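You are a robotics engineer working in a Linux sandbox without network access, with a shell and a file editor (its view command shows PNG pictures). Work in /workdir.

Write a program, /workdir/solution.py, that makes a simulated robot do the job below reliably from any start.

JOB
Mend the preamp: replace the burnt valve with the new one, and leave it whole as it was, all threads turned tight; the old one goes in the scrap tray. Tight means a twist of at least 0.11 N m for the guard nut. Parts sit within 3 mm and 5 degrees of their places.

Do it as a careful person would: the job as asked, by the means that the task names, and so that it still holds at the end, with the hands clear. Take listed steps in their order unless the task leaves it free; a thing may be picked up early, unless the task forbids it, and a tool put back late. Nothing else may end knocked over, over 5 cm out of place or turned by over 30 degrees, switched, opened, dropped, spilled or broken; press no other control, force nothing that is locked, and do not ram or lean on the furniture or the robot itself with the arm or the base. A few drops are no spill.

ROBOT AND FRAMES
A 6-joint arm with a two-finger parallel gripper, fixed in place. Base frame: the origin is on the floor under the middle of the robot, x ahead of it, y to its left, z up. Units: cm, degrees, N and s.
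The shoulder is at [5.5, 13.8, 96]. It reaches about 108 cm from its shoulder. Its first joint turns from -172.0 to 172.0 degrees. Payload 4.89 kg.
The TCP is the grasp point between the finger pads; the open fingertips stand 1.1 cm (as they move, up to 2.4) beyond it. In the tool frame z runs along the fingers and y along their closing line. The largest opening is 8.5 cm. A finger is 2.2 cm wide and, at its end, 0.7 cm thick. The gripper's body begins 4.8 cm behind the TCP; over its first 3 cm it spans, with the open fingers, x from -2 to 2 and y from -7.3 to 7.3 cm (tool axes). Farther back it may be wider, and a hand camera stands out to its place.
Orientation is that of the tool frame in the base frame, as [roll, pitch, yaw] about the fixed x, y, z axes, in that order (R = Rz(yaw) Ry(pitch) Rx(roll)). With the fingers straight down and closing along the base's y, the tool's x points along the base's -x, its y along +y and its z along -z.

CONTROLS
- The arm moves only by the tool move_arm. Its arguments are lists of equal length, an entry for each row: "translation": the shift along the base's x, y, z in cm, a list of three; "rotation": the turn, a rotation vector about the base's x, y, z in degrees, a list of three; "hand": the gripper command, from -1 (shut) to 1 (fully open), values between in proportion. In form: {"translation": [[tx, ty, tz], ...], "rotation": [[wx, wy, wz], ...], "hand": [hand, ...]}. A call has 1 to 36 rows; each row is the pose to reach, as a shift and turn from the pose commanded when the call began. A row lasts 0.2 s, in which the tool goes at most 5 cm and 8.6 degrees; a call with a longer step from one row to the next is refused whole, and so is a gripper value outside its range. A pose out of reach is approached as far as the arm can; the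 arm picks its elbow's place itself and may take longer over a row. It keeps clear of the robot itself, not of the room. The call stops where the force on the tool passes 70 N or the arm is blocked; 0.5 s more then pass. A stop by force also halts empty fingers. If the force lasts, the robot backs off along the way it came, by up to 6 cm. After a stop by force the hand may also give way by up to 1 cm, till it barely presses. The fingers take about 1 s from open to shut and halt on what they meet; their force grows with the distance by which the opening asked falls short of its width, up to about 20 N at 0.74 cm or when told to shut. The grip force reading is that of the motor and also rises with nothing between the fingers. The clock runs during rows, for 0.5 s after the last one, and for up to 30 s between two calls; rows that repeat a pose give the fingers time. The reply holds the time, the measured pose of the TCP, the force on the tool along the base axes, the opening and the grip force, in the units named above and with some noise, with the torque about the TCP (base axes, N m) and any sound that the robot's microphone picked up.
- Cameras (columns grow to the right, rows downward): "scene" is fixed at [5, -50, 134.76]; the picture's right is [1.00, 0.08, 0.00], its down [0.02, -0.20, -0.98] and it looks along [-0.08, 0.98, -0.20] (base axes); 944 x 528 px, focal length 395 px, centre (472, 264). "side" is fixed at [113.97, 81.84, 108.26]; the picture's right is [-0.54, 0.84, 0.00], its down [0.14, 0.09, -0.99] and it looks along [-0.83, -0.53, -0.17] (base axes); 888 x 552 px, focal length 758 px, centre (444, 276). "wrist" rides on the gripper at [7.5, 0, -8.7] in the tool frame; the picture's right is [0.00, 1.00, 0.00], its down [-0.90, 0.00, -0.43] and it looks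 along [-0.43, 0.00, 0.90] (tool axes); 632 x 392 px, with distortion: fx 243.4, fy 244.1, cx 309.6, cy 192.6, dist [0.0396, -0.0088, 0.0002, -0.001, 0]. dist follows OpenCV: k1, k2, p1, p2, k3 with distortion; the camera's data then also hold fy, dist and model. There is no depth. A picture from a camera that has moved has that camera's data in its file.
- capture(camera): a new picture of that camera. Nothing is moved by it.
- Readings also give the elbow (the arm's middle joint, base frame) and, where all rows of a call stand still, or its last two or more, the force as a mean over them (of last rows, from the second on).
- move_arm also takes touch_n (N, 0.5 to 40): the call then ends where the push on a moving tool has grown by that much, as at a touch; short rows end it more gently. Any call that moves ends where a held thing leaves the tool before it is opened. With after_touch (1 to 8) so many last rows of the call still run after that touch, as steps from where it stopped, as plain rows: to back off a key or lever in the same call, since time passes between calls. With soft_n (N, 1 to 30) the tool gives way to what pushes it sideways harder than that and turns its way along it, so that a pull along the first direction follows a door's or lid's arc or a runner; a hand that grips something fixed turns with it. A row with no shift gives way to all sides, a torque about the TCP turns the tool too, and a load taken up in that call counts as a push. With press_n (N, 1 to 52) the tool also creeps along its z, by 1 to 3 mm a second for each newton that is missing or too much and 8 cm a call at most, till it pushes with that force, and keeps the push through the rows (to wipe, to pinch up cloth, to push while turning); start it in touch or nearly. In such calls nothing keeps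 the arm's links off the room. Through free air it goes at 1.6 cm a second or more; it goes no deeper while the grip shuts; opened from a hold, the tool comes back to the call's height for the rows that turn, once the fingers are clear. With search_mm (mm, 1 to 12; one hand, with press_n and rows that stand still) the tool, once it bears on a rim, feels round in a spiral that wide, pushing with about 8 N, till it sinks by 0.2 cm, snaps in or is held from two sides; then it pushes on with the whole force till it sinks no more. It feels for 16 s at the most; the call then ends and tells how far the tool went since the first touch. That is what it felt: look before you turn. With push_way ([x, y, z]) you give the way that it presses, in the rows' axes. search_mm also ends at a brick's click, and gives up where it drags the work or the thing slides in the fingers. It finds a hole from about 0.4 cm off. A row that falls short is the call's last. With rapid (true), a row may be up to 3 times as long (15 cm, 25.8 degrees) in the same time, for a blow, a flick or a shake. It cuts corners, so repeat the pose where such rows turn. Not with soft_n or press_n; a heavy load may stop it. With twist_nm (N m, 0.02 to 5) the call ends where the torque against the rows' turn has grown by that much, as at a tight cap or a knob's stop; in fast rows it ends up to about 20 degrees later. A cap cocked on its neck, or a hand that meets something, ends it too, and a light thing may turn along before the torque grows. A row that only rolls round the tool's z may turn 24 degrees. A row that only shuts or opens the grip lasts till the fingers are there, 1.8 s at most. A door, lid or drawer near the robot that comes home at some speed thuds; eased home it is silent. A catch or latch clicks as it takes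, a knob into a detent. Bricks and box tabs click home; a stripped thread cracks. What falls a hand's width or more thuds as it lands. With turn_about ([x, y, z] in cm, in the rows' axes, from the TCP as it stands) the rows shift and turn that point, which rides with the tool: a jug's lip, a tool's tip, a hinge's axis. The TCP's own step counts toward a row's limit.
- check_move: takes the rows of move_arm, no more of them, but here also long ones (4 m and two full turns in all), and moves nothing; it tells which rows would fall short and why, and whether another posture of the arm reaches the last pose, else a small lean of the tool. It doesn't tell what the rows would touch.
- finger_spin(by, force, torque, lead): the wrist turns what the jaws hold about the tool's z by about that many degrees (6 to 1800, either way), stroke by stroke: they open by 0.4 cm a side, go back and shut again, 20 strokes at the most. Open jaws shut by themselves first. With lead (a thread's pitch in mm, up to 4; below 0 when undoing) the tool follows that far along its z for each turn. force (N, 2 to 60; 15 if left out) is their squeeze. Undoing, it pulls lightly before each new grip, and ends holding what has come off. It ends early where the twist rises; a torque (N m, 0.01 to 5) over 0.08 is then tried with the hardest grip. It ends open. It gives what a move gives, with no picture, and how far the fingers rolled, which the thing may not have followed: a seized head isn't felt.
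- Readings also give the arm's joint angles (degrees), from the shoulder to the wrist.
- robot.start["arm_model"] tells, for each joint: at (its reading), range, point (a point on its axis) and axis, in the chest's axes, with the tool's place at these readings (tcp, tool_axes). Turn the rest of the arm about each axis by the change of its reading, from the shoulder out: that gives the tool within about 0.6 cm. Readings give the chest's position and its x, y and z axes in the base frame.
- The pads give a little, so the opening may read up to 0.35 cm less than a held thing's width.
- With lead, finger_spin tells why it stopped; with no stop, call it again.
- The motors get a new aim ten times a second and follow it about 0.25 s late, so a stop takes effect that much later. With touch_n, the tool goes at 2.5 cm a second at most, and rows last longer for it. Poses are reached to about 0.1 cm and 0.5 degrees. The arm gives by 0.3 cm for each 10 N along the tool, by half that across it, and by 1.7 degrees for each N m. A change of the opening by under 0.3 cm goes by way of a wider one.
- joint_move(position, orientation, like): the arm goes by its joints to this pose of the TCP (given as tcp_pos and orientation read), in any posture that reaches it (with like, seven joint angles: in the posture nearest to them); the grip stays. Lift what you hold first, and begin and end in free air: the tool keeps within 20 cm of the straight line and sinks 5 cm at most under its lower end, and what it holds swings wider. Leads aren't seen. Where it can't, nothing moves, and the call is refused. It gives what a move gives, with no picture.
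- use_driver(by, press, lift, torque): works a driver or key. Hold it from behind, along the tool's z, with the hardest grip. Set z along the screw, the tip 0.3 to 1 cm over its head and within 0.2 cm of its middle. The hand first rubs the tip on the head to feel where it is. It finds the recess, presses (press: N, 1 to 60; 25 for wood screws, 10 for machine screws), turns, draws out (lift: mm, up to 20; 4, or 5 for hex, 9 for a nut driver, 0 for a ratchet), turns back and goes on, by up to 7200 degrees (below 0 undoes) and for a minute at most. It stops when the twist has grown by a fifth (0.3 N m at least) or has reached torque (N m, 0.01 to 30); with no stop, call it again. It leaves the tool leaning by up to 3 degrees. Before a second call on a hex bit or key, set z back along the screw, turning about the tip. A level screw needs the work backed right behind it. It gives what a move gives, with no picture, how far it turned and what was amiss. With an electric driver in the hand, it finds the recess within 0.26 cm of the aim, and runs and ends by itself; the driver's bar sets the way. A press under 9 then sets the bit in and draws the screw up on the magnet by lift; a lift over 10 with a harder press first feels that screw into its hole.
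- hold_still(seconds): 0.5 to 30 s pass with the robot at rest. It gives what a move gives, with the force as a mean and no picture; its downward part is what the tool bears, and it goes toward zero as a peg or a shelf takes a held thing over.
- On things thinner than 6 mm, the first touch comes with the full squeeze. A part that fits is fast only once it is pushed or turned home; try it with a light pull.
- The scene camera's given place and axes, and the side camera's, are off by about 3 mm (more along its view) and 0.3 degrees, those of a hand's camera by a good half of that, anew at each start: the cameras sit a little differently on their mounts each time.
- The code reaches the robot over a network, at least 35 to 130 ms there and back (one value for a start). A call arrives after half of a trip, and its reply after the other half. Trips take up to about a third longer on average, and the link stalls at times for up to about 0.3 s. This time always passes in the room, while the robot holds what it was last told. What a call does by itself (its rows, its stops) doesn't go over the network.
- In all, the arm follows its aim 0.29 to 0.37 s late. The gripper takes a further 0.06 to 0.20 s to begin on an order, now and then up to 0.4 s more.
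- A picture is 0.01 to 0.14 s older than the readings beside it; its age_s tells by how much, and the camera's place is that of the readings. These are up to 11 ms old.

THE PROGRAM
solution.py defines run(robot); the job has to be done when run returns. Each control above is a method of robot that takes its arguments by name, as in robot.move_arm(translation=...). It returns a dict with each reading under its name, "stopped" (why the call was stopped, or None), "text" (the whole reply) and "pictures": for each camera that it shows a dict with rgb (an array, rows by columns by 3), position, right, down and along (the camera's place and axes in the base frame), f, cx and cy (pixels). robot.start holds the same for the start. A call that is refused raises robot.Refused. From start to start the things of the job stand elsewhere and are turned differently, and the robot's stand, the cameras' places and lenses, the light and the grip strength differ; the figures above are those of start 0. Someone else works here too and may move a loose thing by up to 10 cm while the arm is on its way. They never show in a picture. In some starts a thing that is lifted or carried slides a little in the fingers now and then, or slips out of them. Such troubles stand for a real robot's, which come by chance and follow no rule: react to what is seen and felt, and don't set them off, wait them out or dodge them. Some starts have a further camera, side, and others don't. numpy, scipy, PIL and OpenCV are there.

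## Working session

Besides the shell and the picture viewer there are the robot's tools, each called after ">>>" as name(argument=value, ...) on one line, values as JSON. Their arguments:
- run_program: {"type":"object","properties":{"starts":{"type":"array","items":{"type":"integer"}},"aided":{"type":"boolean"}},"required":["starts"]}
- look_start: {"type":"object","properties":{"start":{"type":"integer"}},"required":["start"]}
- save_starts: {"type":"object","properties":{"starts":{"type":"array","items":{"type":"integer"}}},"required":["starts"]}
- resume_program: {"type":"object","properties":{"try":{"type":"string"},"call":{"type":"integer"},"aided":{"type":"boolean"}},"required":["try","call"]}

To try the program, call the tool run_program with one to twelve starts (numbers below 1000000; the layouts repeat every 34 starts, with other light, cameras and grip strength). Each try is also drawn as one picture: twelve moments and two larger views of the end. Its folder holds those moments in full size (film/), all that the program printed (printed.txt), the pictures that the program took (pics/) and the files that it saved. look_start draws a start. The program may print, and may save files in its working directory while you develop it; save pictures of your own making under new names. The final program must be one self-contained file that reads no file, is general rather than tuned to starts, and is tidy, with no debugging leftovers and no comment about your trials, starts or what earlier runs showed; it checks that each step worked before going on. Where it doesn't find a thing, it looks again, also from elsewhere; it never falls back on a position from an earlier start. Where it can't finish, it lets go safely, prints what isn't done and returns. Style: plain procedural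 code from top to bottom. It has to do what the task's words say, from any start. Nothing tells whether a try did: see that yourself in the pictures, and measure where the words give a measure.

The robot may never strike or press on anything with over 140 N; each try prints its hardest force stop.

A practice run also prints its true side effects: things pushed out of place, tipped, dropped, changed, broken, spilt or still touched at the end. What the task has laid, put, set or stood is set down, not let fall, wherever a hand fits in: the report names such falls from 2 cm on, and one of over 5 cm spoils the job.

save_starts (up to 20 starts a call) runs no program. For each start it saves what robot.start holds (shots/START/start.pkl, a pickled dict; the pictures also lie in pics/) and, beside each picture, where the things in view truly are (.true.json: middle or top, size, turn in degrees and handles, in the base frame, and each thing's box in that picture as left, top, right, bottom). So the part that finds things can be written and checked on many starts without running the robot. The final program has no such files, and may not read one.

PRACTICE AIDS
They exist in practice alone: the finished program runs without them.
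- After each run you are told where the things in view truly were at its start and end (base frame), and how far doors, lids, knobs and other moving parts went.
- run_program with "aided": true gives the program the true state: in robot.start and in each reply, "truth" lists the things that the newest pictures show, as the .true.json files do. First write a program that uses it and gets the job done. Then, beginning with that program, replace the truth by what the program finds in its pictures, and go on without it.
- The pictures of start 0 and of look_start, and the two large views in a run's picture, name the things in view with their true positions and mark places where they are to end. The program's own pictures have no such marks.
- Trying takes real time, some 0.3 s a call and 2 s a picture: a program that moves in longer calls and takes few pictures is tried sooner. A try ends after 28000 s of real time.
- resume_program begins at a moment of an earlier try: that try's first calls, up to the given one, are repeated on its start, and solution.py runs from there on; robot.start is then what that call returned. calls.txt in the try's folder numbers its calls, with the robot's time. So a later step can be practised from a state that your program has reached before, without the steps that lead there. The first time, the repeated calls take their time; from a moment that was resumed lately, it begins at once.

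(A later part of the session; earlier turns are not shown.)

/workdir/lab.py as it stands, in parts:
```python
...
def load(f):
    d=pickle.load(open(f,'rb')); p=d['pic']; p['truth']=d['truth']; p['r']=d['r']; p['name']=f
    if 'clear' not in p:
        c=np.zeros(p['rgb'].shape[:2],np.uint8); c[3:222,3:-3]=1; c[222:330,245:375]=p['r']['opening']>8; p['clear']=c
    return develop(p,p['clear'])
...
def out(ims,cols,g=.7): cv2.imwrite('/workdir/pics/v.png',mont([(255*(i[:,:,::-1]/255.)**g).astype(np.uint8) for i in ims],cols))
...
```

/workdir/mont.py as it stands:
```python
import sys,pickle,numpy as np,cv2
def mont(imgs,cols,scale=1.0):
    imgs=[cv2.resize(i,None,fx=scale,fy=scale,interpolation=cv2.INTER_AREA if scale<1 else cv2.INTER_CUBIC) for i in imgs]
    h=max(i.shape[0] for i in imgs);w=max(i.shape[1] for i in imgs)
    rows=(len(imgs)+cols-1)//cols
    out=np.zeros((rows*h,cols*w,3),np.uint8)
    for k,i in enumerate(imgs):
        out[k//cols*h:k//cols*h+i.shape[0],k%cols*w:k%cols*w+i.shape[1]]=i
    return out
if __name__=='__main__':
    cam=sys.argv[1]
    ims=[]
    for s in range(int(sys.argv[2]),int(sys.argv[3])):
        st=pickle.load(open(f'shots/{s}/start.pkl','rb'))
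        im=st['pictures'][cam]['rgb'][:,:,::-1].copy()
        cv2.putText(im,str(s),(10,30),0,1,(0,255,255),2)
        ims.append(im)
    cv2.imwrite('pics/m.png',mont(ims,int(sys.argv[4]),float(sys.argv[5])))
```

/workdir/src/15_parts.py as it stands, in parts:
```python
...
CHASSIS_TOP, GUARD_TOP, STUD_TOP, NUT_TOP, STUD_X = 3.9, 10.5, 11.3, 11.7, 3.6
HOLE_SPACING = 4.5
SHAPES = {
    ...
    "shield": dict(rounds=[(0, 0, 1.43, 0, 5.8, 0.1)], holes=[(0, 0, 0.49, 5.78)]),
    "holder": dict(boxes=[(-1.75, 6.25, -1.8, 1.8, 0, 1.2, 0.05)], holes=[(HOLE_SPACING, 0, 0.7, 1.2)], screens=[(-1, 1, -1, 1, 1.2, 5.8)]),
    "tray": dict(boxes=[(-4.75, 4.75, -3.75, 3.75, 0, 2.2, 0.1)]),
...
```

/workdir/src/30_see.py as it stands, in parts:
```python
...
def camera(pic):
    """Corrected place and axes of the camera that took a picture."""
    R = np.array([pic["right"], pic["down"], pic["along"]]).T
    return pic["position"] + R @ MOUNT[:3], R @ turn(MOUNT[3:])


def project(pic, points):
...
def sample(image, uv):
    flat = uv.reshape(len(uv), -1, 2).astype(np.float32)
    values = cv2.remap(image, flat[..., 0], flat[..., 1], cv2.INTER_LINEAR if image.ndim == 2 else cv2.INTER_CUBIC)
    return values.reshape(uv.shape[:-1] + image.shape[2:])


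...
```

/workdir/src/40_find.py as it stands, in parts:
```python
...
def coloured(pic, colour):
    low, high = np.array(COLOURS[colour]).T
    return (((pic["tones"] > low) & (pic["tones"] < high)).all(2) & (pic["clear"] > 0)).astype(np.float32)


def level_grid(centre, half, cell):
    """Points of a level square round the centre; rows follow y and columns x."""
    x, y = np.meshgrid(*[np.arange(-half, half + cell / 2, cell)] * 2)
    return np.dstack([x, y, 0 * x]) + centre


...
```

View /workdir/pics/v.png

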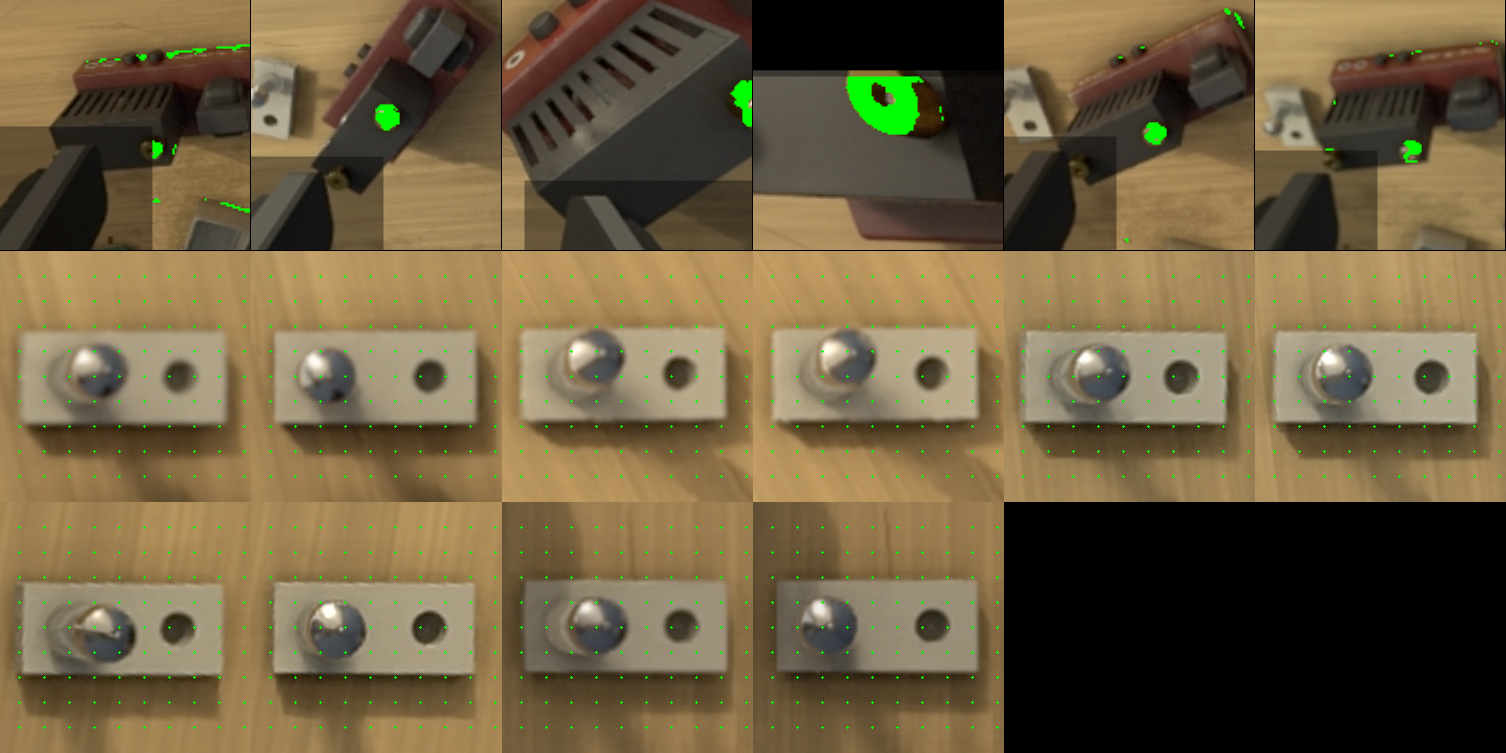

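```bash
cd /workdir; sed -i 's/^HOLE_SPACING = 4.5/HOLE_SPACING = 4.4/; s/(-1.75, 6.25, -1.8, 1.8, 0, 1.2, 0.05)\], holes=\[(HOLE_SPACING, 0, 0.7, 1.2)/(-1.8, 6.2, -1.8, 1.8, 0, 1.2, 0.02)], holes=[(HOLE_SPACING, 0, 0.66, 1.2)/' src/15_parts.py
cat > t11.py <<'E'
from lab import *
ims=[]
for f in ('021_start0/001_s0','021_start6/001_s0','021_start15/001_s0','022_start10/001_survey22','022_start0/001_survey22','018_start2/s1'):
    p=load(f'runs/{f}.pkl'); g=level_grid([65,30,76],45,.3); uv=project(p,g)
    l=p['tones'][...,2]
    l=cv2.GaussianBlur(l,(0,0),.7); gx=cv2.Sobel(l,-1,1,0)/8; gy=cv2.Sobel(l,-1,0,1)/8
    a,b,c=(cv2.GaussianBlur(v,(0,0),3) for v in(gx*gx,gy*gy,gx*gy)); small=np.sqrt(np.maximum((a+b)/2-np.sqrt(((a-b)/2)**2+c*c),0)); big=np.sqrt((a+b)/2+np.sqrt(((a-b)/2)**2+c*c))
    cl=sample(p['clear'],uv)>0
    ims.append(sample(p['rgb'],uv)*cl[...,None])
    ims.append(np.dstack([sample(coloured(p,'wood'),uv)*255]*3).astype(np.uint8))
    ims.append(cv2.applyColorMap(np.clip(sample(small,uv)/.012*255,0,255).astype(np.uint8),cv2.COLORMAP_JET)[:,:,::-1]*cl[...,None])
    ims.append(cv2.applyColorMap(np.clip(sample(big,uv)/.05*255,0,255).astype(np.uint8),cv2.COLORMAP_JET)[:,:,::-1]*cl[...,None])
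out([cv2.resize(i[::-1],(200,200),interpolation=cv2.INTER_AREA) for i in ims],8,1)
E
python3 t11.py
```

```text
(no output)
```

View /workdir/pics/v.png

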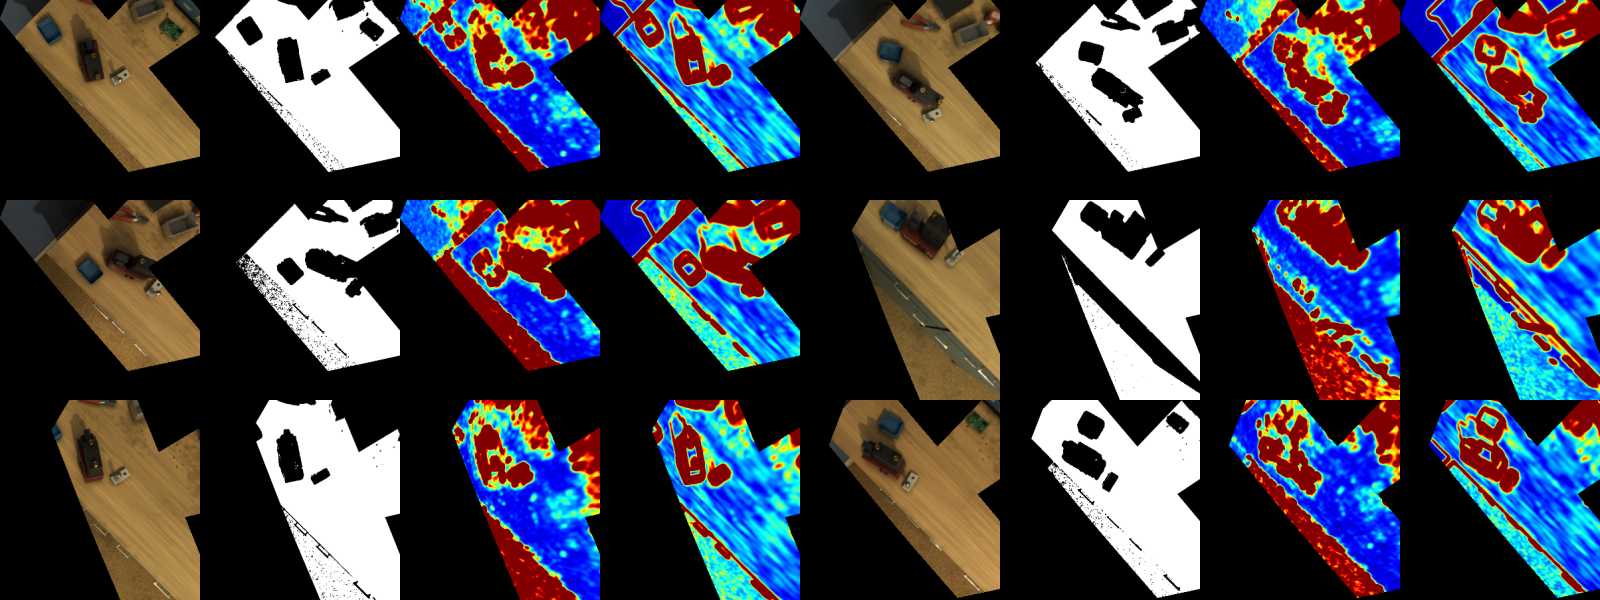

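```bash
cd /workdir; cat > t12.py <<'E'
from lab import *
import re
p=load('runs/022_start13/002_survey45.pkl'); k=1/.8
pt=lambda u,v,z:(lambda d:camera(p)[0]+d*(camera(p)[0][2]-z))(ray(p,[(u-1012)*k,(v-314)*k]))
e=np.array([.707,-.707,0]); n=np.array([.707,.707,0])
for nm,q in (('skirt',pt(1365,320,0)),('skirt',pt(1338,440,0)),('corner',pt(1318,372,76)),('left',pt(1297,500,76)),('front',pt(1100,369,76))): print(nm,q,(q-[6,0,0])@e,(q-[6,0,0])@n)
pl=np.array([81.2-6,70.7,0]); print('pliers',pl@e,pl@n)
seen={}
for f in sorted(glob.glob('runs/0[12]*/*s[012].pkl')+glob.glob('runs/022*/*survey45.pkl')):
    d=pickle.load(open(f,'rb')); s=int(re.search(r'start(\d+)',f).group(1)); K={t['name']:t for t in d['truth'] or []}
    if 'pliers' in K and s not in seen:
        q=np.array(K['pliers']['centre'])-[6,0,0]; seen[s]=1; f2=lambda nm:np.round([(np.array(K[nm].get('centre',K[nm].get('top')))-[6,0,0]-q)@v for v in(e,n)]) if nm in K else None
        print(s,'pliers s,n',round(q@e),round(q@n),'rel guard',f2('valve guard'),'valve',f2('new valve'),'tray',f2('scrap'))
E
python3 t12.py
```

```text
skirt [12.028 77.135  0.   ] -50.27281484130208 58.79589546018028
skirt [ 55.231 125.335   0.   ] -53.805228595919765 123.41835534857037
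corner [43.923 54.523 76.   ] -11.735864412488823 65.3591278653899
left [69.871 80.662 76.   ] -11.870893085696123 102.18457196693883
front [74.144 23.94  76.   ] 31.25205257598167 65.10331295652199
pliers 3.1814999999999967 103.15129999999999
11 pliers s,n 3 93 rel guard [22. -9.] valve [ 19. -32.] tray [  6. -29.]
13 pliers s,n 3 103 rel guard [ 19. -22.] valve [ 30. -24.] tray [ -0. -27.]
16 pliers s,n -12 93 rel guard [ 37. -29.] valve [ 22. -19.] tray [  9. -17.]
2 pliers s,n -12 98 rel guard [ 19. -27.] valve [ 31. -28.] tray [  7. -14.]
4 pliers s,n 3 103 rel guard [ 12. -27.] valve [ 33. -21.] tray [ 17. -13.]
7 pliers s,n 3 98 rel guard [ 18. -24.] valve [ 33. -18.] tray [16. -7.]
1 pliers s,n -7 98 rel guard [ 18. -15.] valve [ 33. -24.] tray [  3. -30.]
3 pliers s,n 3 98 rel guard [ 19. -23.] valve [ 31. -32.] tray [ -4. -25.]
17 pliers s,n 3 93 rel guard [ 19. -18.] valve [ 34. -25.] tray [ -6. -19.]
6 pliers s,n 3 93 rel guard [ 21. -22.] valve [ 31. -27.] tray [ -0. -18.]
```

```bash
cd /workdir && ls -la . src dev && cat src/10_head.py src/15_parts.py src/20_arm.py
```

```text
.:
total 120
drwxr-xr-x  8 agent agent 4096 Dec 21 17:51 .
drwxr-xr-x 22 root  root  4096 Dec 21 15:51 ..
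drwxr-xr-x  2 agent agent 4096 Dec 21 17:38 dev
-rw-r--r--  1 agent agent 1497 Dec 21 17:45 lab.py
-rw-r--r--  1 agent agent  837 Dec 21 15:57 mont.py
drwxr-xr-x  2 agent agent 4096 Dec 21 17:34 pics
drwxr-xr-x 44 agent agent 4096 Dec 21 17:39 runs
drwxr-xr-x 22 agent agent 4096 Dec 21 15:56 shots
-rw-r--r--  1 agent agent 8239 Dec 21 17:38 solution.py
drwxr-xr-x  2 agent agent 4096 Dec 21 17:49 src
drwxr-xr-x  3 agent agent 4096 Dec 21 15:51 start0
-rw-r--r--  1 agent agent  780 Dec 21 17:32 t1.py
-rw-r--r--  1 agent agent 1061 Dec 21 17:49 t10.py
-rw-r--r--  1 agent agent 1043 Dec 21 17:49 t11.py
-rw-r--r--  1 agent agent 1033 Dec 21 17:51 t12.py
-rw-r--r--  1 agent agent 1555 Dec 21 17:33 t2.py
-rw-r--r--  1 agent agent 1150 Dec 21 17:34 t3.py
-rw-r--r--  1 agent agent  886 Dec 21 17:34 t4.py
-rw-r--r--  1 agent agent 1241 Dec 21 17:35 t5.py
-rw-r--r--  1 agent agent 1403 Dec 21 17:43 t6.py
-rw-r--r--  1 agent agent 1787 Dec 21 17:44 t7.py
-rw-r--r--  1 agent agent 1642 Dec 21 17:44 t8.py
-rw-r--r--  1 agent agent  994 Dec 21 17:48 t9.py
-rw-r--r--  1 agent agent  519 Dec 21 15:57 tab.py
-rw-r--r--  1 agent agent  648 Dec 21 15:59 v.py
-rw-r--r--  1 agent agent  627 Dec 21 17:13 v2.py
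-rw-r--r--  1 agent agent 7039 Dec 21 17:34 vis.py

dev:
total 100
drwxr-xr-x 2 agent agent 4096 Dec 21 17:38 .
drwxr-xr-x 8 agent agent 4096 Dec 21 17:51 ..
-rw-r--r-- 1 agent agent 6385 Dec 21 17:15 aided1.py
-rw-r--r-- 1 agent agent 4270 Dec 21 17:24 aided2.py
-rw-r--r-- 1 agent agent 5057 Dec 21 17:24 base.py
-rw-r--r-- 1 agent agent 1855 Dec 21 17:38 c1.py
-rw-r--r-- 1 agent agent  677 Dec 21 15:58 e1.py
-rw-r--r-- 1 agent agent  630 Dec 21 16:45 e10.py
-rw-r--r-- 1 agent agent  818 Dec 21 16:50 e11.py
-rw-r--r-- 1 agent agent  958 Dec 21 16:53 e12.py
-rw-r--r-- 1 agent agent  814 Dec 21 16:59 e13.py
-rw-r--r-- 1 agent agent  622 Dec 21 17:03 e14.py
-rw-r--r-- 1 agent agent  751 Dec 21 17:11 e15.py
-rw-r--r-- 1 agent agent  525 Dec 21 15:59 e2.py
-rw-r--r-- 1 agent agent  278 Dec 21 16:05 e3.py
-rw-r--r-- 1 agent agent 1252 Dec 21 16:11 e4.py
-rw-r--r-- 1 agent agent  931 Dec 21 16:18 e5.py
-rw-r--r-- 1 agent agent 1087 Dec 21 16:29 e6.py
-rw-r--r-- 1 agent agent 1247 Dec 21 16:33 e7.py
-rw-r--r-- 1 agent agent  730 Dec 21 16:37 e8.py
-rw-r--r-- 1 agent agent  763 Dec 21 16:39 e9.py
-rw-r--r-- 1 agent agent  294 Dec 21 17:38 log.py

src:
total 40
drwxr-xr-x 2 agent agent 4096 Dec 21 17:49 .
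drwxr-xr-x 8 agent agent 4096 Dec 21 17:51 ..
-rw-r--r-- 1 agent agent  605 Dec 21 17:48 10_head.py
-rw-r--r-- 1 agent agent 2084 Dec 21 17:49 15_parts.py
-rw-r--r-- 1 agent agent 5521 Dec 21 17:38 20_arm.py
-rw-r--r-- 1 agent agent 6931 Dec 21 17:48 30_see.py
-rw-r--r-- 1 agent agent 4244 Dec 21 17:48 40_find.py
"""Replace the burnt valve of the preamp, working from the wrist camera and from touch.

Lengths are in cm and angles in degrees. A pose is [x, y, z of the foot, yaw].
"""
from itertools import permutations

import cv2
import numpy as np
from scipy.optimize import least_squares
from scipy.spatial.transform import Rotation

UP = np.array([0.0, 0.0, 1.0])
S = {}                  # the robot, its commanded pose, its last reading and what is known of the bench
MOUNT = np.zeros(6)     # correction to the wrist camera's given place and axes


class GiveUp(Exception):
    """A step could not be done."""

# The parts' shapes, each from its own foot; the preamp's origin is under its socket.
# Box: x0, x1, y0, y1, z0, z1, edge radius. Round: x, y, radius, z0, z1, edge radius. Hole: x, y, radius, z.
CHASSIS_TOP, GUARD_TOP, STUD_TOP, NUT_TOP, STUD_X = 3.9, 10.5, 11.3, 11.7, 3.6
HOLE_SPACING = 4.4
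SHAPES = {
    "chassis": dict(boxes=[(-11.99, 4.99, -3.99, 3.99, 0, CHASSIS_TOP, 0.25)], screens=[(-11.6, -6.6, -2.7, 2.7, 3.9, 9)]),
    "socket": dict(holes=[(0, 0, 0.68, 4.68)], rounds=[(0, 0, 1.13, CHASSIS_TOP, 4.7, 0.05)]),
    "guard": dict(boxes=[(-4.6, 4.6, -2.4, 2.4, 0, 6.61, 0)], holes=[(-STUD_X, 0, 0.28, 6.6), (STUD_X, 0, 0.28, 6.6)]),
    "nut": dict(rounds=[(0, 0, 0.82, 0, 1.2, 0.01)], holes=[(0, 0, 0.28, 1.2)]),
    "shield": dict(rounds=[(0, 0, 1.43, 0, 5.8, 0.1)], holes=[(0, 0, 0.49, 5.78)]),
    "holder": dict(boxes=[(-1.8, 6.2, -1.8, 1.8, 0, 1.2, 0.02)], holes=[(HOLE_SPACING, 0, 0.66, 1.2)], screens=[(-1, 1, -1, 1, 1.2, 5.8)]),
    "tray": dict(boxes=[(-4.75, 4.75, -3.75, 3.75, 0, 2.2, 0.1)]),
}

CLOSED = [("chassis", 0, 0), ("guard", 0, CHASSIS_TOP), ("nut", -STUD_X, GUARD_TOP), ("nut", STUD_X, GUARD_TOP)]
# Ranges of log(red/green), log(green/blue) and log(green), each less that of the bench's wood.
COLOURS = {
    "red": ((0.15, 2), (-0.8, -0.1), (-3, -0.3)),
    "blue": ((-2, -0.5), (-2, -0.55), (-2, 0.3)),
    "pale": ((-0.28, -0.1), (-0.5, -0.22), (-0.5, 1)),
    "dark": ((-0.32, -0.1), (-0.65, -0.25), (-3, -0.55)),
    "steel": ((-0.38, -0.12), (-0.75, -0.27), (-2, 1)),
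    "brass": ((-0.2, 0.25), (0.13, 2), (-2, 1)),
    "wood": ((-0.09, 0.09), (-0.16, 0.12), (-1.0, 0.4)),
}
# The face by which a thing is spotted: colour, length, width, height, and its middle from the thing's origin.
LOOKS = {
    "preamp": ("red", 17, 8, CHASSIS_TOP, np.array([-3.5, 0, 0])),
    "guard": ("dark", 9.2, 4.8, 6.6, np.zeros(3)),
    "shield": ("steel", 2.9, 2.9, 5.8, np.zeros(3)),
    "nut": ("brass", 1.7, 1.7, 1.2, np.zeros(3)),
    "holder": ("pale", 8, 3.6, 1.2, np.array([HOLE_SPACING / 2, 0, 0])),
    "tray": ("blue", 9.5, 7.5, 1.6, np.zeros(3)),
}


# ---------------------------------------------------------------- the arm

def turn(vector):
    return Rotation.from_rotvec(vector, degrees=True).as_matrix()


def turn_vector(R):
    return Rotation.from_matrix(R).as_rotvec(degrees=True)


def spin_z(angle):
    c, s = np.cos(np.radians(angle)), np.sin(np.radians(angle))
    return np.array([[c, -s, 0], [s, c, 0], [0, 0, 1]])


def wrap(angle, period=360):
    return (angle + period / 2) % period - period / 2


def unit(v):
    return v / max(np.linalg.norm(v), 1e-9)


def pointing(yaw, lean=0.0):
    """Tool axes with the fingers down; a positive lean raises the camera."""
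    return spin_z(yaw) @ np.diag([-1.0, 1.0, -1.0]) @ turn([0, lean, 0])


def measured():
    r = S["reading"]
    return np.array(r["tcp_pos"], float), Rotation.from_euler("xyz", r["orientation"], degrees=True).as_matrix()


def note(reading):
    """Keep a reply, and take the measured pose as the commanded one."""
    S["reading"] = reading
    S["p"], S["R"] = measured()
    return reading


def learn_arm(start):
    """Link lengths from the arm's description."""
    model = start["arm_model"]
    point, axis = np.array(model["point"]), np.array(model["axis"])
    S["base"] = np.array(start["chest position"]) + point[0]
    S["span"] = sum(np.linalg.norm(np.cross(point[b] - point[a], axis[1])) for a, b in ((1, 3), (3, 4)))
    S["side"] = (point[6] - point[0]) @ axis[1]
    S["wrist"] = (point[4] - point[6]) @ axis[5]
    S["hand"] = (np.array(model["tcp"]) - point[5]) @ axis[6]


def posture(p, R):
    """Spare reach, first joint and last joint for a tool pose."""
    w = p - S["hand"] * R[:, 2] - S["base"]
    first = np.arctan2(w[1], w[0]) - np.arcsin(min(S["side"] / np.hypot(w[0], w[1]), 1))
    across = np.array([-np.sin(first), np.cos(first), 0])
    back = unit(np.cross(across, R[:, 2]))
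    spare = S["span"] - np.linalg.norm(w + S["wrist"] * back - S["side"] * across)
    return spare, np.degrees(first), np.degrees(np.arctan2(-back @ R[:, 1], back @ R[:, 0]))


def reachable(p, R, spare=0.5):
    left, _, last = posture(p, R)
    return left > spare and abs(last) < 168


def outward(p):
    return unit((p - S["base"]) * [1, 1, 0])


def within_reach(p, R):
    """The point, drawn toward the base as far as it lies out of reach."""
    while posture(p, R)[0] < 0.1:
        p = p - 0.05 * outward(p)
    return p


def tilt_and_yaw(p, R):
    """Split tool axes into a tilt and a yaw that the last joint can reach without passing its stop."""
    tilt = unit(np.cross(-UP, R[:, 2])) * np.degrees(np.arccos(np.clip(-R[2, 2], -1, 1)))
    level = turn(-tilt) @ R
    _, first, last = posture(p, R)
    return tilt, first - last + wrap(np.degrees(np.arctan2(-level[1, 0], -level[0, 0])) - first + last)


def send(poses, **stops):
    """One call of move_arm through these poses."""
    reading = S["robot"].move_arm(
        translation=[(p - S["p"]).tolist() for p, _ in poses],
        rotation=[turn_vector(R @ S["R"].T).tolist() for _, R in poses],
        hand=[float(np.clip(S["width"] / 4.25 - 1, -1, 1))] * len(poses), **stops)
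    note(reading)
    if not reading["stopped"] and np.linalg.norm(poses[-1][0] - S["p"]) < 0.6:
        S["p"], S["R"] = poses[-1]
    return reading


def move(p=None, R=None, step=3.5, rest=0, **stops):
    """Go straight to a pose; with touch_n, return whether something was touched on the way."""
    p = S["p"] if p is None else np.array(p, float)
    R = S["R"] if R is None else R
    p0, (tilt0, yaw0), (tilt1, yaw1) = S["p"], tilt_and_yaw(S["p"], S["R"]), tilt_and_yaw(p, R)
    angle = np.hypot(np.linalg.norm(tilt1 - tilt0), yaw1 - yaw0)
    n = int(np.ceil(max(np.linalg.norm(p - p0) / step, angle / 7.5, 1e-6)))
    poses = []
    for f in np.minimum(np.arange(1, n + rest + 1) / n, 1):
        axes = turn(tilt0 + f * (tilt1 - tilt0)) @ pointing(yaw0 + f * (yaw1 - yaw0))
        poses.append((within_reach(p0 + f * (p - p0), axes), axes))
    rows = 20 if angle > 150 else 36
    for k in range(0, len(poses), rows):
        reading = send(poses[k:k + rows], **stops)
        if reading["stopped"]:
            if "touch_n" in stops:
                return True
            raise GiveUp("the arm was stopped: " + reading["stopped"])
    return False


def fingers(width):
    """Set the opening (0 grips) and return the opening that is reached."""
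    S["width"] = width
    return send([(S["p"], S["R"])] * 3)["opening"]


def still():
    """Rest a moment and return the mean upward force on the tool."""
    reading = S["robot"].hold_still(seconds=0.5)
    S["reading"] = reading
    return reading.get("mean force", reading["force"])[2]


def settle(p, R, tolerance=0.03):
    """Go to a pose and trim the command till the measured pose agrees with it."""
    move(p, R, rest=1)
    for _ in range(8):
        at, axes = measured()
        miss, twist = p - at, turn_vector(R @ axes.T)
        if np.linalg.norm(miss[:2]) < tolerance and abs(miss[2]) < 0.1 and np.linalg.norm(twist) < 0.4:
            return
        move(S["p"] + 0.7 * miss, turn(0.6 * twist) @ S["R"], rest=1)


def safe_height():
    """Lowest height of the TCP at which the hand and its load pass over the preamp."""
    return S["bench"] + NUT_TOP + 1.2 + max(2.4, S["load_depth"])


def travel(p, R):
    """Rise to a safe height and cross over to the point above p."""
    z = max(safe_height(), p[2])
    if S["p"][2] < safe_height() - 0.3:
        move([*S["p"][:2], safe_height()], step=2)
    move([*p[:2], z], R)
```

```bash
cd /workdir && cat src/30_see.py src/40_find.py && cat lab.py dev/log.py dev/c1.py v2.py
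```

```text
# ---------------------------------------------------------------- measuring in pictures

def camera(pic):
    """Corrected place and axes of the camera that took a picture."""
    R = np.array([pic["right"], pic["down"], pic["along"]]).T
    return pic["position"] + R @ MOUNT[:3], R @ turn(MOUNT[3:])


def project(pic, points):
    place, R = camera(pic)
    q = (points - place) @ R
    x, y = (q[..., k] / np.maximum(q[..., 2], 0.1) for k in (0, 1))
    k1, k2, p1, p2, k3 = pic["dist"]
    s = np.minimum(x * x + y * y, 4)
    gain = 1 + s * (k1 + s * (k2 + s * k3))
    return np.stack([pic["f"] * (x * gain + 2 * p1 * x * y + p2 * (s + 2 * x * x)) + pic["cx"],
                     pic["fy"] * (y * gain + 2 * p2 * x * y + p1 * (s + 2 * y * y)) + pic["cy"]], -1)


def ray(pic, uv):
    """Direction of sight through a pixel, scaled to drop by one."""
    xy = (np.array(uv) - [pic["cx"], pic["cy"]]) / [pic["f"], pic["fy"]]
    s = xy @ xy
    direction = camera(pic)[1] @ np.r_[xy / (1 + s * (pic["dist"][0] + s * pic["dist"][1])), 1]
    return direction / max(-direction[2], 0.05)


def sample(image, uv):
    flat = uv.reshape(len(uv), -1, 2).astype(np.float32)
    values = cv2.remap(image, flat[..., 0], flat[..., 1], cv2.INTER_LINEAR if image.ndim == 2 else cv2.INTER_CUBIC)
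    return values.reshape(uv.shape[:-1] + image.shape[2:])


def assembly(*placed):
    """Join shapes, given as (name, x, z), into one."""
    whole = dict(boxes=[], rounds=[], holes=[], screens=[])
    for name, x, z in placed:
        shifts = dict(boxes=(x, x, 0, 0, z, z, 0), rounds=(x, 0, 0, z, z, 0), holes=(x, 0, 0, z), screens=(x, x, 0, 0, z, z))
        for kind, items in SHAPES[name].items():
            whole[kind] += [np.add(item, shifts[kind]) for item in items]
    return whole


def solids(shape):
    """Bounding boxes of a shape's pieces, as (low corner, high corner)."""
    boxes = [b[:6] for b in shape["boxes"]] + [(x - r, x + r, y - r, y + r, z0, z1) for x, y, r, z0, z1, _ in shape["rounds"]]
    return [(np.array(b[0::2]), np.array(b[1::2])) for b in boxes + shape["screens"]]


def outline(shape, eye, feet=False):
    """Points and directions of the edges that stand out when a shape is seen from the eye."""
    rims, pieces = [], []
    angle = np.arange(36) * np.pi / 18
    circle = np.stack([np.cos(angle), np.sin(angle), 0 * angle], 1)
    for x0, x1, y0, y1, z0, z1, radius in shape["boxes"]:
        xs, ys = np.arange(x0 + 0.4, x1 - 0.35, 0.25), np.arange(y0 + 0.4, y1 - 0.35, 0.25)
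        rim = np.array([(x, y, z1, 0, n, 0) for x in xs for y, n in ((y0, -1), (y1, 1))]
                       + [(x, y, z1, n, 0, 0) for y in ys for x, n in ((x0, -1), (x1, 1))])
        rims.append((rim[:, :3], rim[:, 3:], z0, radius))
    for x, y, r, z0, z1, radius in shape["rounds"]:
        rims.append(([x, y, z1] + r * circle, circle, z0, radius))
    for index, (points, normals, z0, radius) in enumerate(rims):
        facing = ((eye - points) * normals).sum(1)
        sight = (eye[2] - points[:, 2:]) * normals - facing[:, None] * UP
        rounded = points + radius * (sight / np.linalg.norm(sight, axis=1, keepdims=True) - normals - UP)
        pieces.append((index, rounded[facing < 0], normals[facing < 0]))
        if feet:
            pieces.append((index, (points * [1, 1, 0] + z0 * UP)[facing > 0], normals[facing > 0]))
    pieces += [(-1, [x, y, z] + r * circle[::3], circle[::3]) for x, y, r, z in shape["holes"]]
    owner = np.concatenate([np.full(len(points), index) for index, points, _ in pieces])
    points, normals = (np.vstack([piece[k] for piece in pieces]) for k in (1, 2))
    seen = np.ones(len(points), bool)
    for index, (low, high) in enumerate(solids(shape)):
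        ends = (np.array([low - [0.1, 0.1, -0.1], high + [0.1, 0.1, -0.1]])[:, None] - points) / (eye - points + 1e-9)
        enter, leave = ends.min(0).max(1), ends.max(0).min(1)
        seen &= (owner == index) | (leave < np.maximum(enter, 0))
    return points[seen], np.cross(UP, normals[seen])


def edges(pic, points, directions, reach):
    """For each model point: the nearest clear edge in the picture, its normal and a weight."""
    uv = project(pic, points)
    along = project(pic, points + 0.01 * directions) - uv
    along /= np.linalg.norm(along, axis=1, keepdims=True) + 1e-9
    normal = along[:, ::-1] * [1, -1]
    offset = np.arange(-reach - 1, reach + 1.01, 0.25)
    grid = uv[:, None, None] + offset[:, None, None] * normal[:, None, None] + np.array([[-1.2], [0], [1.2]]) * along[:, None, None]
    light = sample(pic["light"], grid).mean(2)
    change = np.linalg.norm(light[:, 4:] - light[:, :-4], axis=2)
    change *= 100 / (np.linalg.norm(light, axis=2).mean(1, keepdims=True) + 0.005) ** 0.55
    before, peak, after, offset = change[:, :-2], change[:, 1:-1], change[:, 2:], offset[3:-3]
    merit = np.where((peak >= before) & (peak > after), np.sqrt(peak), 0) * np.exp(-0.5 * (offset / reach) ** 2)
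    best = np.arange(len(uv)), merit.argmax(1)
    a, b, c = before[best], peak[best], after[best]
    shift = offset[best[1]] + 0.125 * np.clip((a - c) / np.minimum(a - 2 * b + c, -1e-6), -2, 2)
    return uv + shift[:, None] * normal, normal, np.clip((b - 2) / 4, 0, 1) * (merit[best] > 0)


def placed(points, pose):
    return points @ spin_z(pose[3]).T + pose[:3]


def fit(pics, shape, pose, free=(0, 1, 3), reaches=(5, 3, 2, 1.5), mount=False, feet=False):
    """Fit a shape's pose, and the camera's mounting if asked, to the pictures; also gives the share of edges met."""
    pose, free = np.array(pose, float), list(free)
    for reach in reaches:
        found = []
        for pic in pics:
            points, directions = outline(shape, (camera(pic)[0] - pose[:3]) @ spin_z(pose[3]), feet)
            clear = sample(pic["clear"], project(pic, placed(points, pose))[None])[0] > 0
            if clear.any():
                points, directions = points[clear], directions[clear] @ spin_z(pose[3]).T
                found.append((pic, points, *edges(pic, placed(points, pose), directions, reach)))
        if sum(len(item[1]) for item in found) < 12:
            return pose, 0.0
        weight = np.concatenate([item[4] for item in found])

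        def misses(values):
            pose[free] = values[:len(free)]
            if mount:
                MOUNT[:] = values[len(free):]
            return np.concatenate([((project(pic, placed(points, pose)) - uv) * normal).sum(1) for pic, points, uv, normal, _ in found])

        start = np.r_[pose[free], MOUNT if mount else []]
        rest = np.r_[pose[free], np.zeros(6 * mount)]
        solution = least_squares(lambda change: np.r_[weight * misses(start + change), 0.5 * (start + change - rest)],
                                 0 * start, loss="cauchy", f_scale=reach / 4, max_nfev=8)
        left = misses(start + solution.x)
    S["dbg"] = found, left
    return pose, np.mean(weight * (np.abs(left) < 0.7))


# ---------------------------------------------------------------- finding things

def develop(pic, clear):
    """Add to a picture its linear light, its tones against the bench's wood, and the mask of what the hand leaves in view."""
    rgb = pic["rgb"].astype(np.float32) + 4
    red, green, blue = np.log(cv2.GaussianBlur(rgb, (0, 0), 0.8)).transpose(2, 0, 1)
    tones = np.dstack([red - green, green - blue, green])
    wood = (clear > 0) & (np.abs(tones[..., 0] - 0.26) < 0.18) & (np.abs(tones[..., 1] - 0.58) < 0.3)
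    if wood.sum() > 2000:
        S["wood"] = np.median(tones[wood & (green >= np.median(green[wood]))], 0)
    return dict(pic, clear=clear, tones=tones - S["wood"], light=cv2.GaussianBlur((rgb / 255) ** 2.2, (0, 0), 0.6))


def coloured(pic, colour):
    low, high = np.array(COLOURS[colour]).T
    return (((pic["tones"] > low) & (pic["tones"] < high)).all(2) & (pic["clear"] > 0)).astype(np.float32)


def level_grid(centre, half, cell):
    """Points of a level square round the centre; rows follow y and columns x."""
    x, y = np.meshgrid(*[np.arange(-half, half + cell / 2, cell)] * 2)
    return np.dstack([x, y, 0 * x]) + centre


def patches(pic, name, bench, count=3):
    """Poses at which a patch of the thing's colour and size shows in a picture, best first."""
    colour, length, width, height, middle = LOOKS[name]
    cell = min(0.3, width / 8)
    place, R = camera(pic)
    drop = place[2] - bench - height
    grid = level_grid(place + drop * (R[:, 2] * [0.6, 0.6, 0] - UP), min(1.2 * drop, 50), cell)
    mask = sample(coloured(pic, colour), project(pic, grid))
    stamp = level_grid(np.zeros(3), cell * np.ceil((np.hypot(length, width) / 2 + 1) / cell), cell)
    yaws, scores = np.arange(0, 180, 6) if length > width else [0], []
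    for yaw in yaws:
        x, y, _ = np.abs(stamp @ spin_z(yaw)).transpose(2, 0, 1)
        beyond = np.maximum(x - length / 2, y - width / 2) if length > width else np.hypot(x, y) - width / 2
        inside, band = beyond < 0, (beyond > 0) & (beyond < 1)
        scores.append(cv2.filter2D(mask, -1, np.float32(inside / inside.sum() - band / band.sum()), borderType=cv2.BORDER_CONSTANT))
    score, best, poses = np.max(scores, 0), np.argmax(scores, 0), []
    for _ in range(count):
        at = np.unravel_index(score.argmax(), score.shape)
        if score[at] < 0.15:
            break
        for yaw in yaws[best[at]] + np.array([0, 180] if middle.any() else [0]):
            poses.append((score[at], np.r_[grid[at] - height * UP - spin_z(yaw) @ middle, yaw]))
        score[np.linalg.norm(grid - grid[at], axis=2) < width] = 0
    return poses


def share(pic, colour, points, pose):
    """The part of these points of a thing that show this colour."""
    return sample(coloured(pic, colour), project(pic, placed(np.array(points, float), pose))[None]).mean()


def closed_preamps(pic):
    """Poses of the preamp, with their merit, from each two brass spots that could be its nuts."""
    mask = cv2.morphologyEx(coloured(pic, "brass").astype(np.uint8), cv2.MORPH_CLOSE, np.ones((3, 3)))
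    _, _, stats, centres = cv2.connectedComponentsWithStats(mask)
    spots = [ray(pic, centres[k]) for k in np.argsort(-stats[:, 4])[1:15] if stats[k, 4] >= 8]
    lid = [(x, y, GUARD_TOP) for x in (-1.5, 0, 1.5) for y in (-1.5, 0, 1.5)]
    deck = [(x, y, CHASSIS_TOP) for x in range(-11, 5) for y in (-3.3, 3.3)]
    found = []
    for a, b in permutations(spots, 2):
        drop = 2 * STUD_X / np.linalg.norm(b - a)
        pose = np.r_[camera(pic)[0] + drop * (a + b) / 2 - (NUT_TOP - 0.2) * UP, np.degrees(np.arctan2(b[1] - a[1], b[0] - a[0]))]
        if 10 < drop < 70 and share(pic, "dark", lid, pose) > 0.6:
            pose, merit = fit([pic], assembly(*CLOSED), pose, free=(0, 1, 2, 3), reaches=(3, 2, 1.5))
            found.append((merit + share(pic, "red", deck, pose), pose))
    return found


def bare_hole(pic, pose):
    """How plain the holder's top is round the hole that the pose takes for the empty one."""
    angle = np.arange(24) * np.pi / 12
    ring = np.stack([HOLE_SPACING + 1.05 * np.cos(angle), 1.05 * np.sin(angle), 1.2 + 0 * angle], 1)
    return -sample(pic["tones"], project(pic, placed(ring, pose))[None])[0].std(0).sum()

import pickle,glob,numpy as np,cv2,time
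np.set_printoptions(precision=3,suppress=True,linewidth=170)
for f in sorted(glob.glob('/workdir/src/*.py')): exec(compile(open(f).read(),f,'exec'),globals())
from mont import mont
def load(f):
    d=pickle.load(open(f,'rb')); p=d['pic']; p['truth']=d['truth']; p['r']=d['r']; p['name']=f
    if 'clear' not in p:
        c=np.zeros(p['rgb'].shape[:2],np.uint8); c[3:222,3:-3]=1; c[222:330,245:375]=p['r']['opening']>8; p['clear']=c
    return develop(p,p['clear'])
def T(p,name): return [t for t in p['truth'] if t['name']==name]
def out(ims,cols,g=.7): cv2.imwrite('/workdir/pics/v.png',mont([(255*(i[:,:,::-1]/255.)**g).astype(np.uint8) for i in ims],cols))
def draw(pose,size=300,txt=''):
    found,left=S['dbg']; ims=[]
    for p,pts,uv,n,w in found:
        q=project(p,placed(pts,pose)); c=(q.max(0)+q.min(0))/2; h=np.abs(q-c).max()*1.15+10; o=c-h; s=size/h/2
        im=cv2.warpAffine(p['rgb'],np.array([[s,0,-o[0]*s],[0,s,-o[1]*s]]),(size,size),flags=cv2.INTER_CUBIC)
        for a,b,ww in zip(q,uv,w):
            cv2.circle(im,tuple(((a-o)*s*16).astype(int)),16,(0,255,0) if ww>.3 and np.linalg.norm(a-b)<.5 else (255,0,0) if ww>.3 else (0,0,255),-1,cv2.LINE_AA,4)
        cv2.putText(im,txt,(3,14),0,.45,(255,255,0),1); ims.append(im)
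    return ims
SETS={s:sorted(glob.glob(f'/workdir/runs/022_start{s}/*_k?.pkl')) for s in(10,18,13,0)}
SETS.update({s:sorted(glob.glob(f'/workdir/runs/018_start{s}/k?.pkl')) for s in(2,4,7,11,13,16) if s!=13})

# ---- dev logging
import pickle
def _save(tag,pic,truth):
    S['npic']=S.get('npic',0)+1
    pickle.dump(dict(pic={k:v for k,v in pic.items() if k not in('light',)},truth=truth,r={k:v for k,v in S['reading'].items() if k not in('pictures','truth')}),open(f"{S['npic']:03d}_{tag}.pkl",'wb'))
NUT_TOP=11.7
def snap(tag):
    q=S['robot'].capture(camera='wrist'); _save(tag,q['pictures']['wrist'],q.get('truth')); return q
def view_pose(target,yaw,ahead,z,aside=0):
    R=pointing(yaw); p=np.array([*target[:2],z])-ahead*R[:,0]+aside*R[:,1]
    t=turn(-2*np.cross(UP,outward(target)))
    while posture(p,R)[0]<.6: p,R=target+t@(p-target),t@R
    return p,R
def run(robot):
    S.update(robot=robot,width=8.5,bench=76,load_depth=0); note(robot.start); learn_arm(robot.start)
    print({k:S[k] for k in('base','span','side','wrist','hand')})
    move([*S['p'][:2],max(S['p'][2],110)]); K={}
    for b in (22,45):
        move(S['base']+spin_z(b)@[66,0,16],pointing(b,-12),rest=2); q=snap(f'survey{b}')
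        print(posture(*measured()),S['reading']['joint angles'])
        for t in q['truth']: K[t['name']]=t
    g=K['valve guard']; c=np.array([*g['centre'][:2],86.5]); th=g['yaw']
    for k,(yaw,ahead,z,aside) in enumerate([(90,6,104,0),(180,4,102,0),(180,3,92,0),(90,7.5,92,0),(90,0,93,0),(45,4,94,3),(0,3,92,0),(0,4,102,0),(135,4,94,-3)]):
        p,R=view_pose(c,th+yaw,ahead,z,aside)
        if not reachable(p,R): print('skip',k); continue
        move(p,R,rest=2); snap(f'k{k}'); print(k,(measured()[0]-p).round(2),np.round(posture(*measured()),1),S['reading']['joint angles'])
    # servo descent test in free air
    for rep in range(3):
        p=c+[0,0,7.5]; p=within_reach(p,pointing(th+180*(rep%2)))-.3*outward(p); R=pointing(th+180*(rep%2))
        move(p+[1,1,1],R); move(p,R); E=[]
        for k in range(10):
            at,axes=measured(); miss=(p-at)*[1,1,0]; tw=turn_vector(R@axes.T); E.append((round(np.linalg.norm(miss),2),round(np.linalg.norm(tw),1),round(at[2],2)))
            move(S['p']+.7*miss-.2*UP,turn(.5*tw)@S['R'],step=.1,touch_n=3)
        print('servo',S['reading']['t'],' '.join(f'{a}/{b}/{z}' for a,b,z in E))
import sys,pickle,cv2,numpy as np,os,glob
from mont import mont
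cols=int(sys.argv[1]);sc=float(sys.argv[2]);crop=sys.argv[3]
ims=[];G=float(os.environ.get('G',1))
for f in sys.argv[4:]:
    d=pickle.load(open(f,'rb'))
    im=d['pic']['rgb'][:,:,::-1].copy()
    im=(255*(im/255.)**G).astype(np.uint8)
    if crop!='-':
        x0,y0,x1,y1=map(int,crop.split(','));im=im[y0:y1,x0:x1].copy()
    im=cv2.resize(im,None,fx=sc,fy=sc,interpolation=cv2.INTER_CUBIC)
    cv2.putText(im,f.replace('runs/','').replace('.pkl','').replace('start',''),(5,16),0,.55,(0,255,255),1)
    ims.append(im)
cv2.imwrite('pics/v.png',mont(ims,cols))
```

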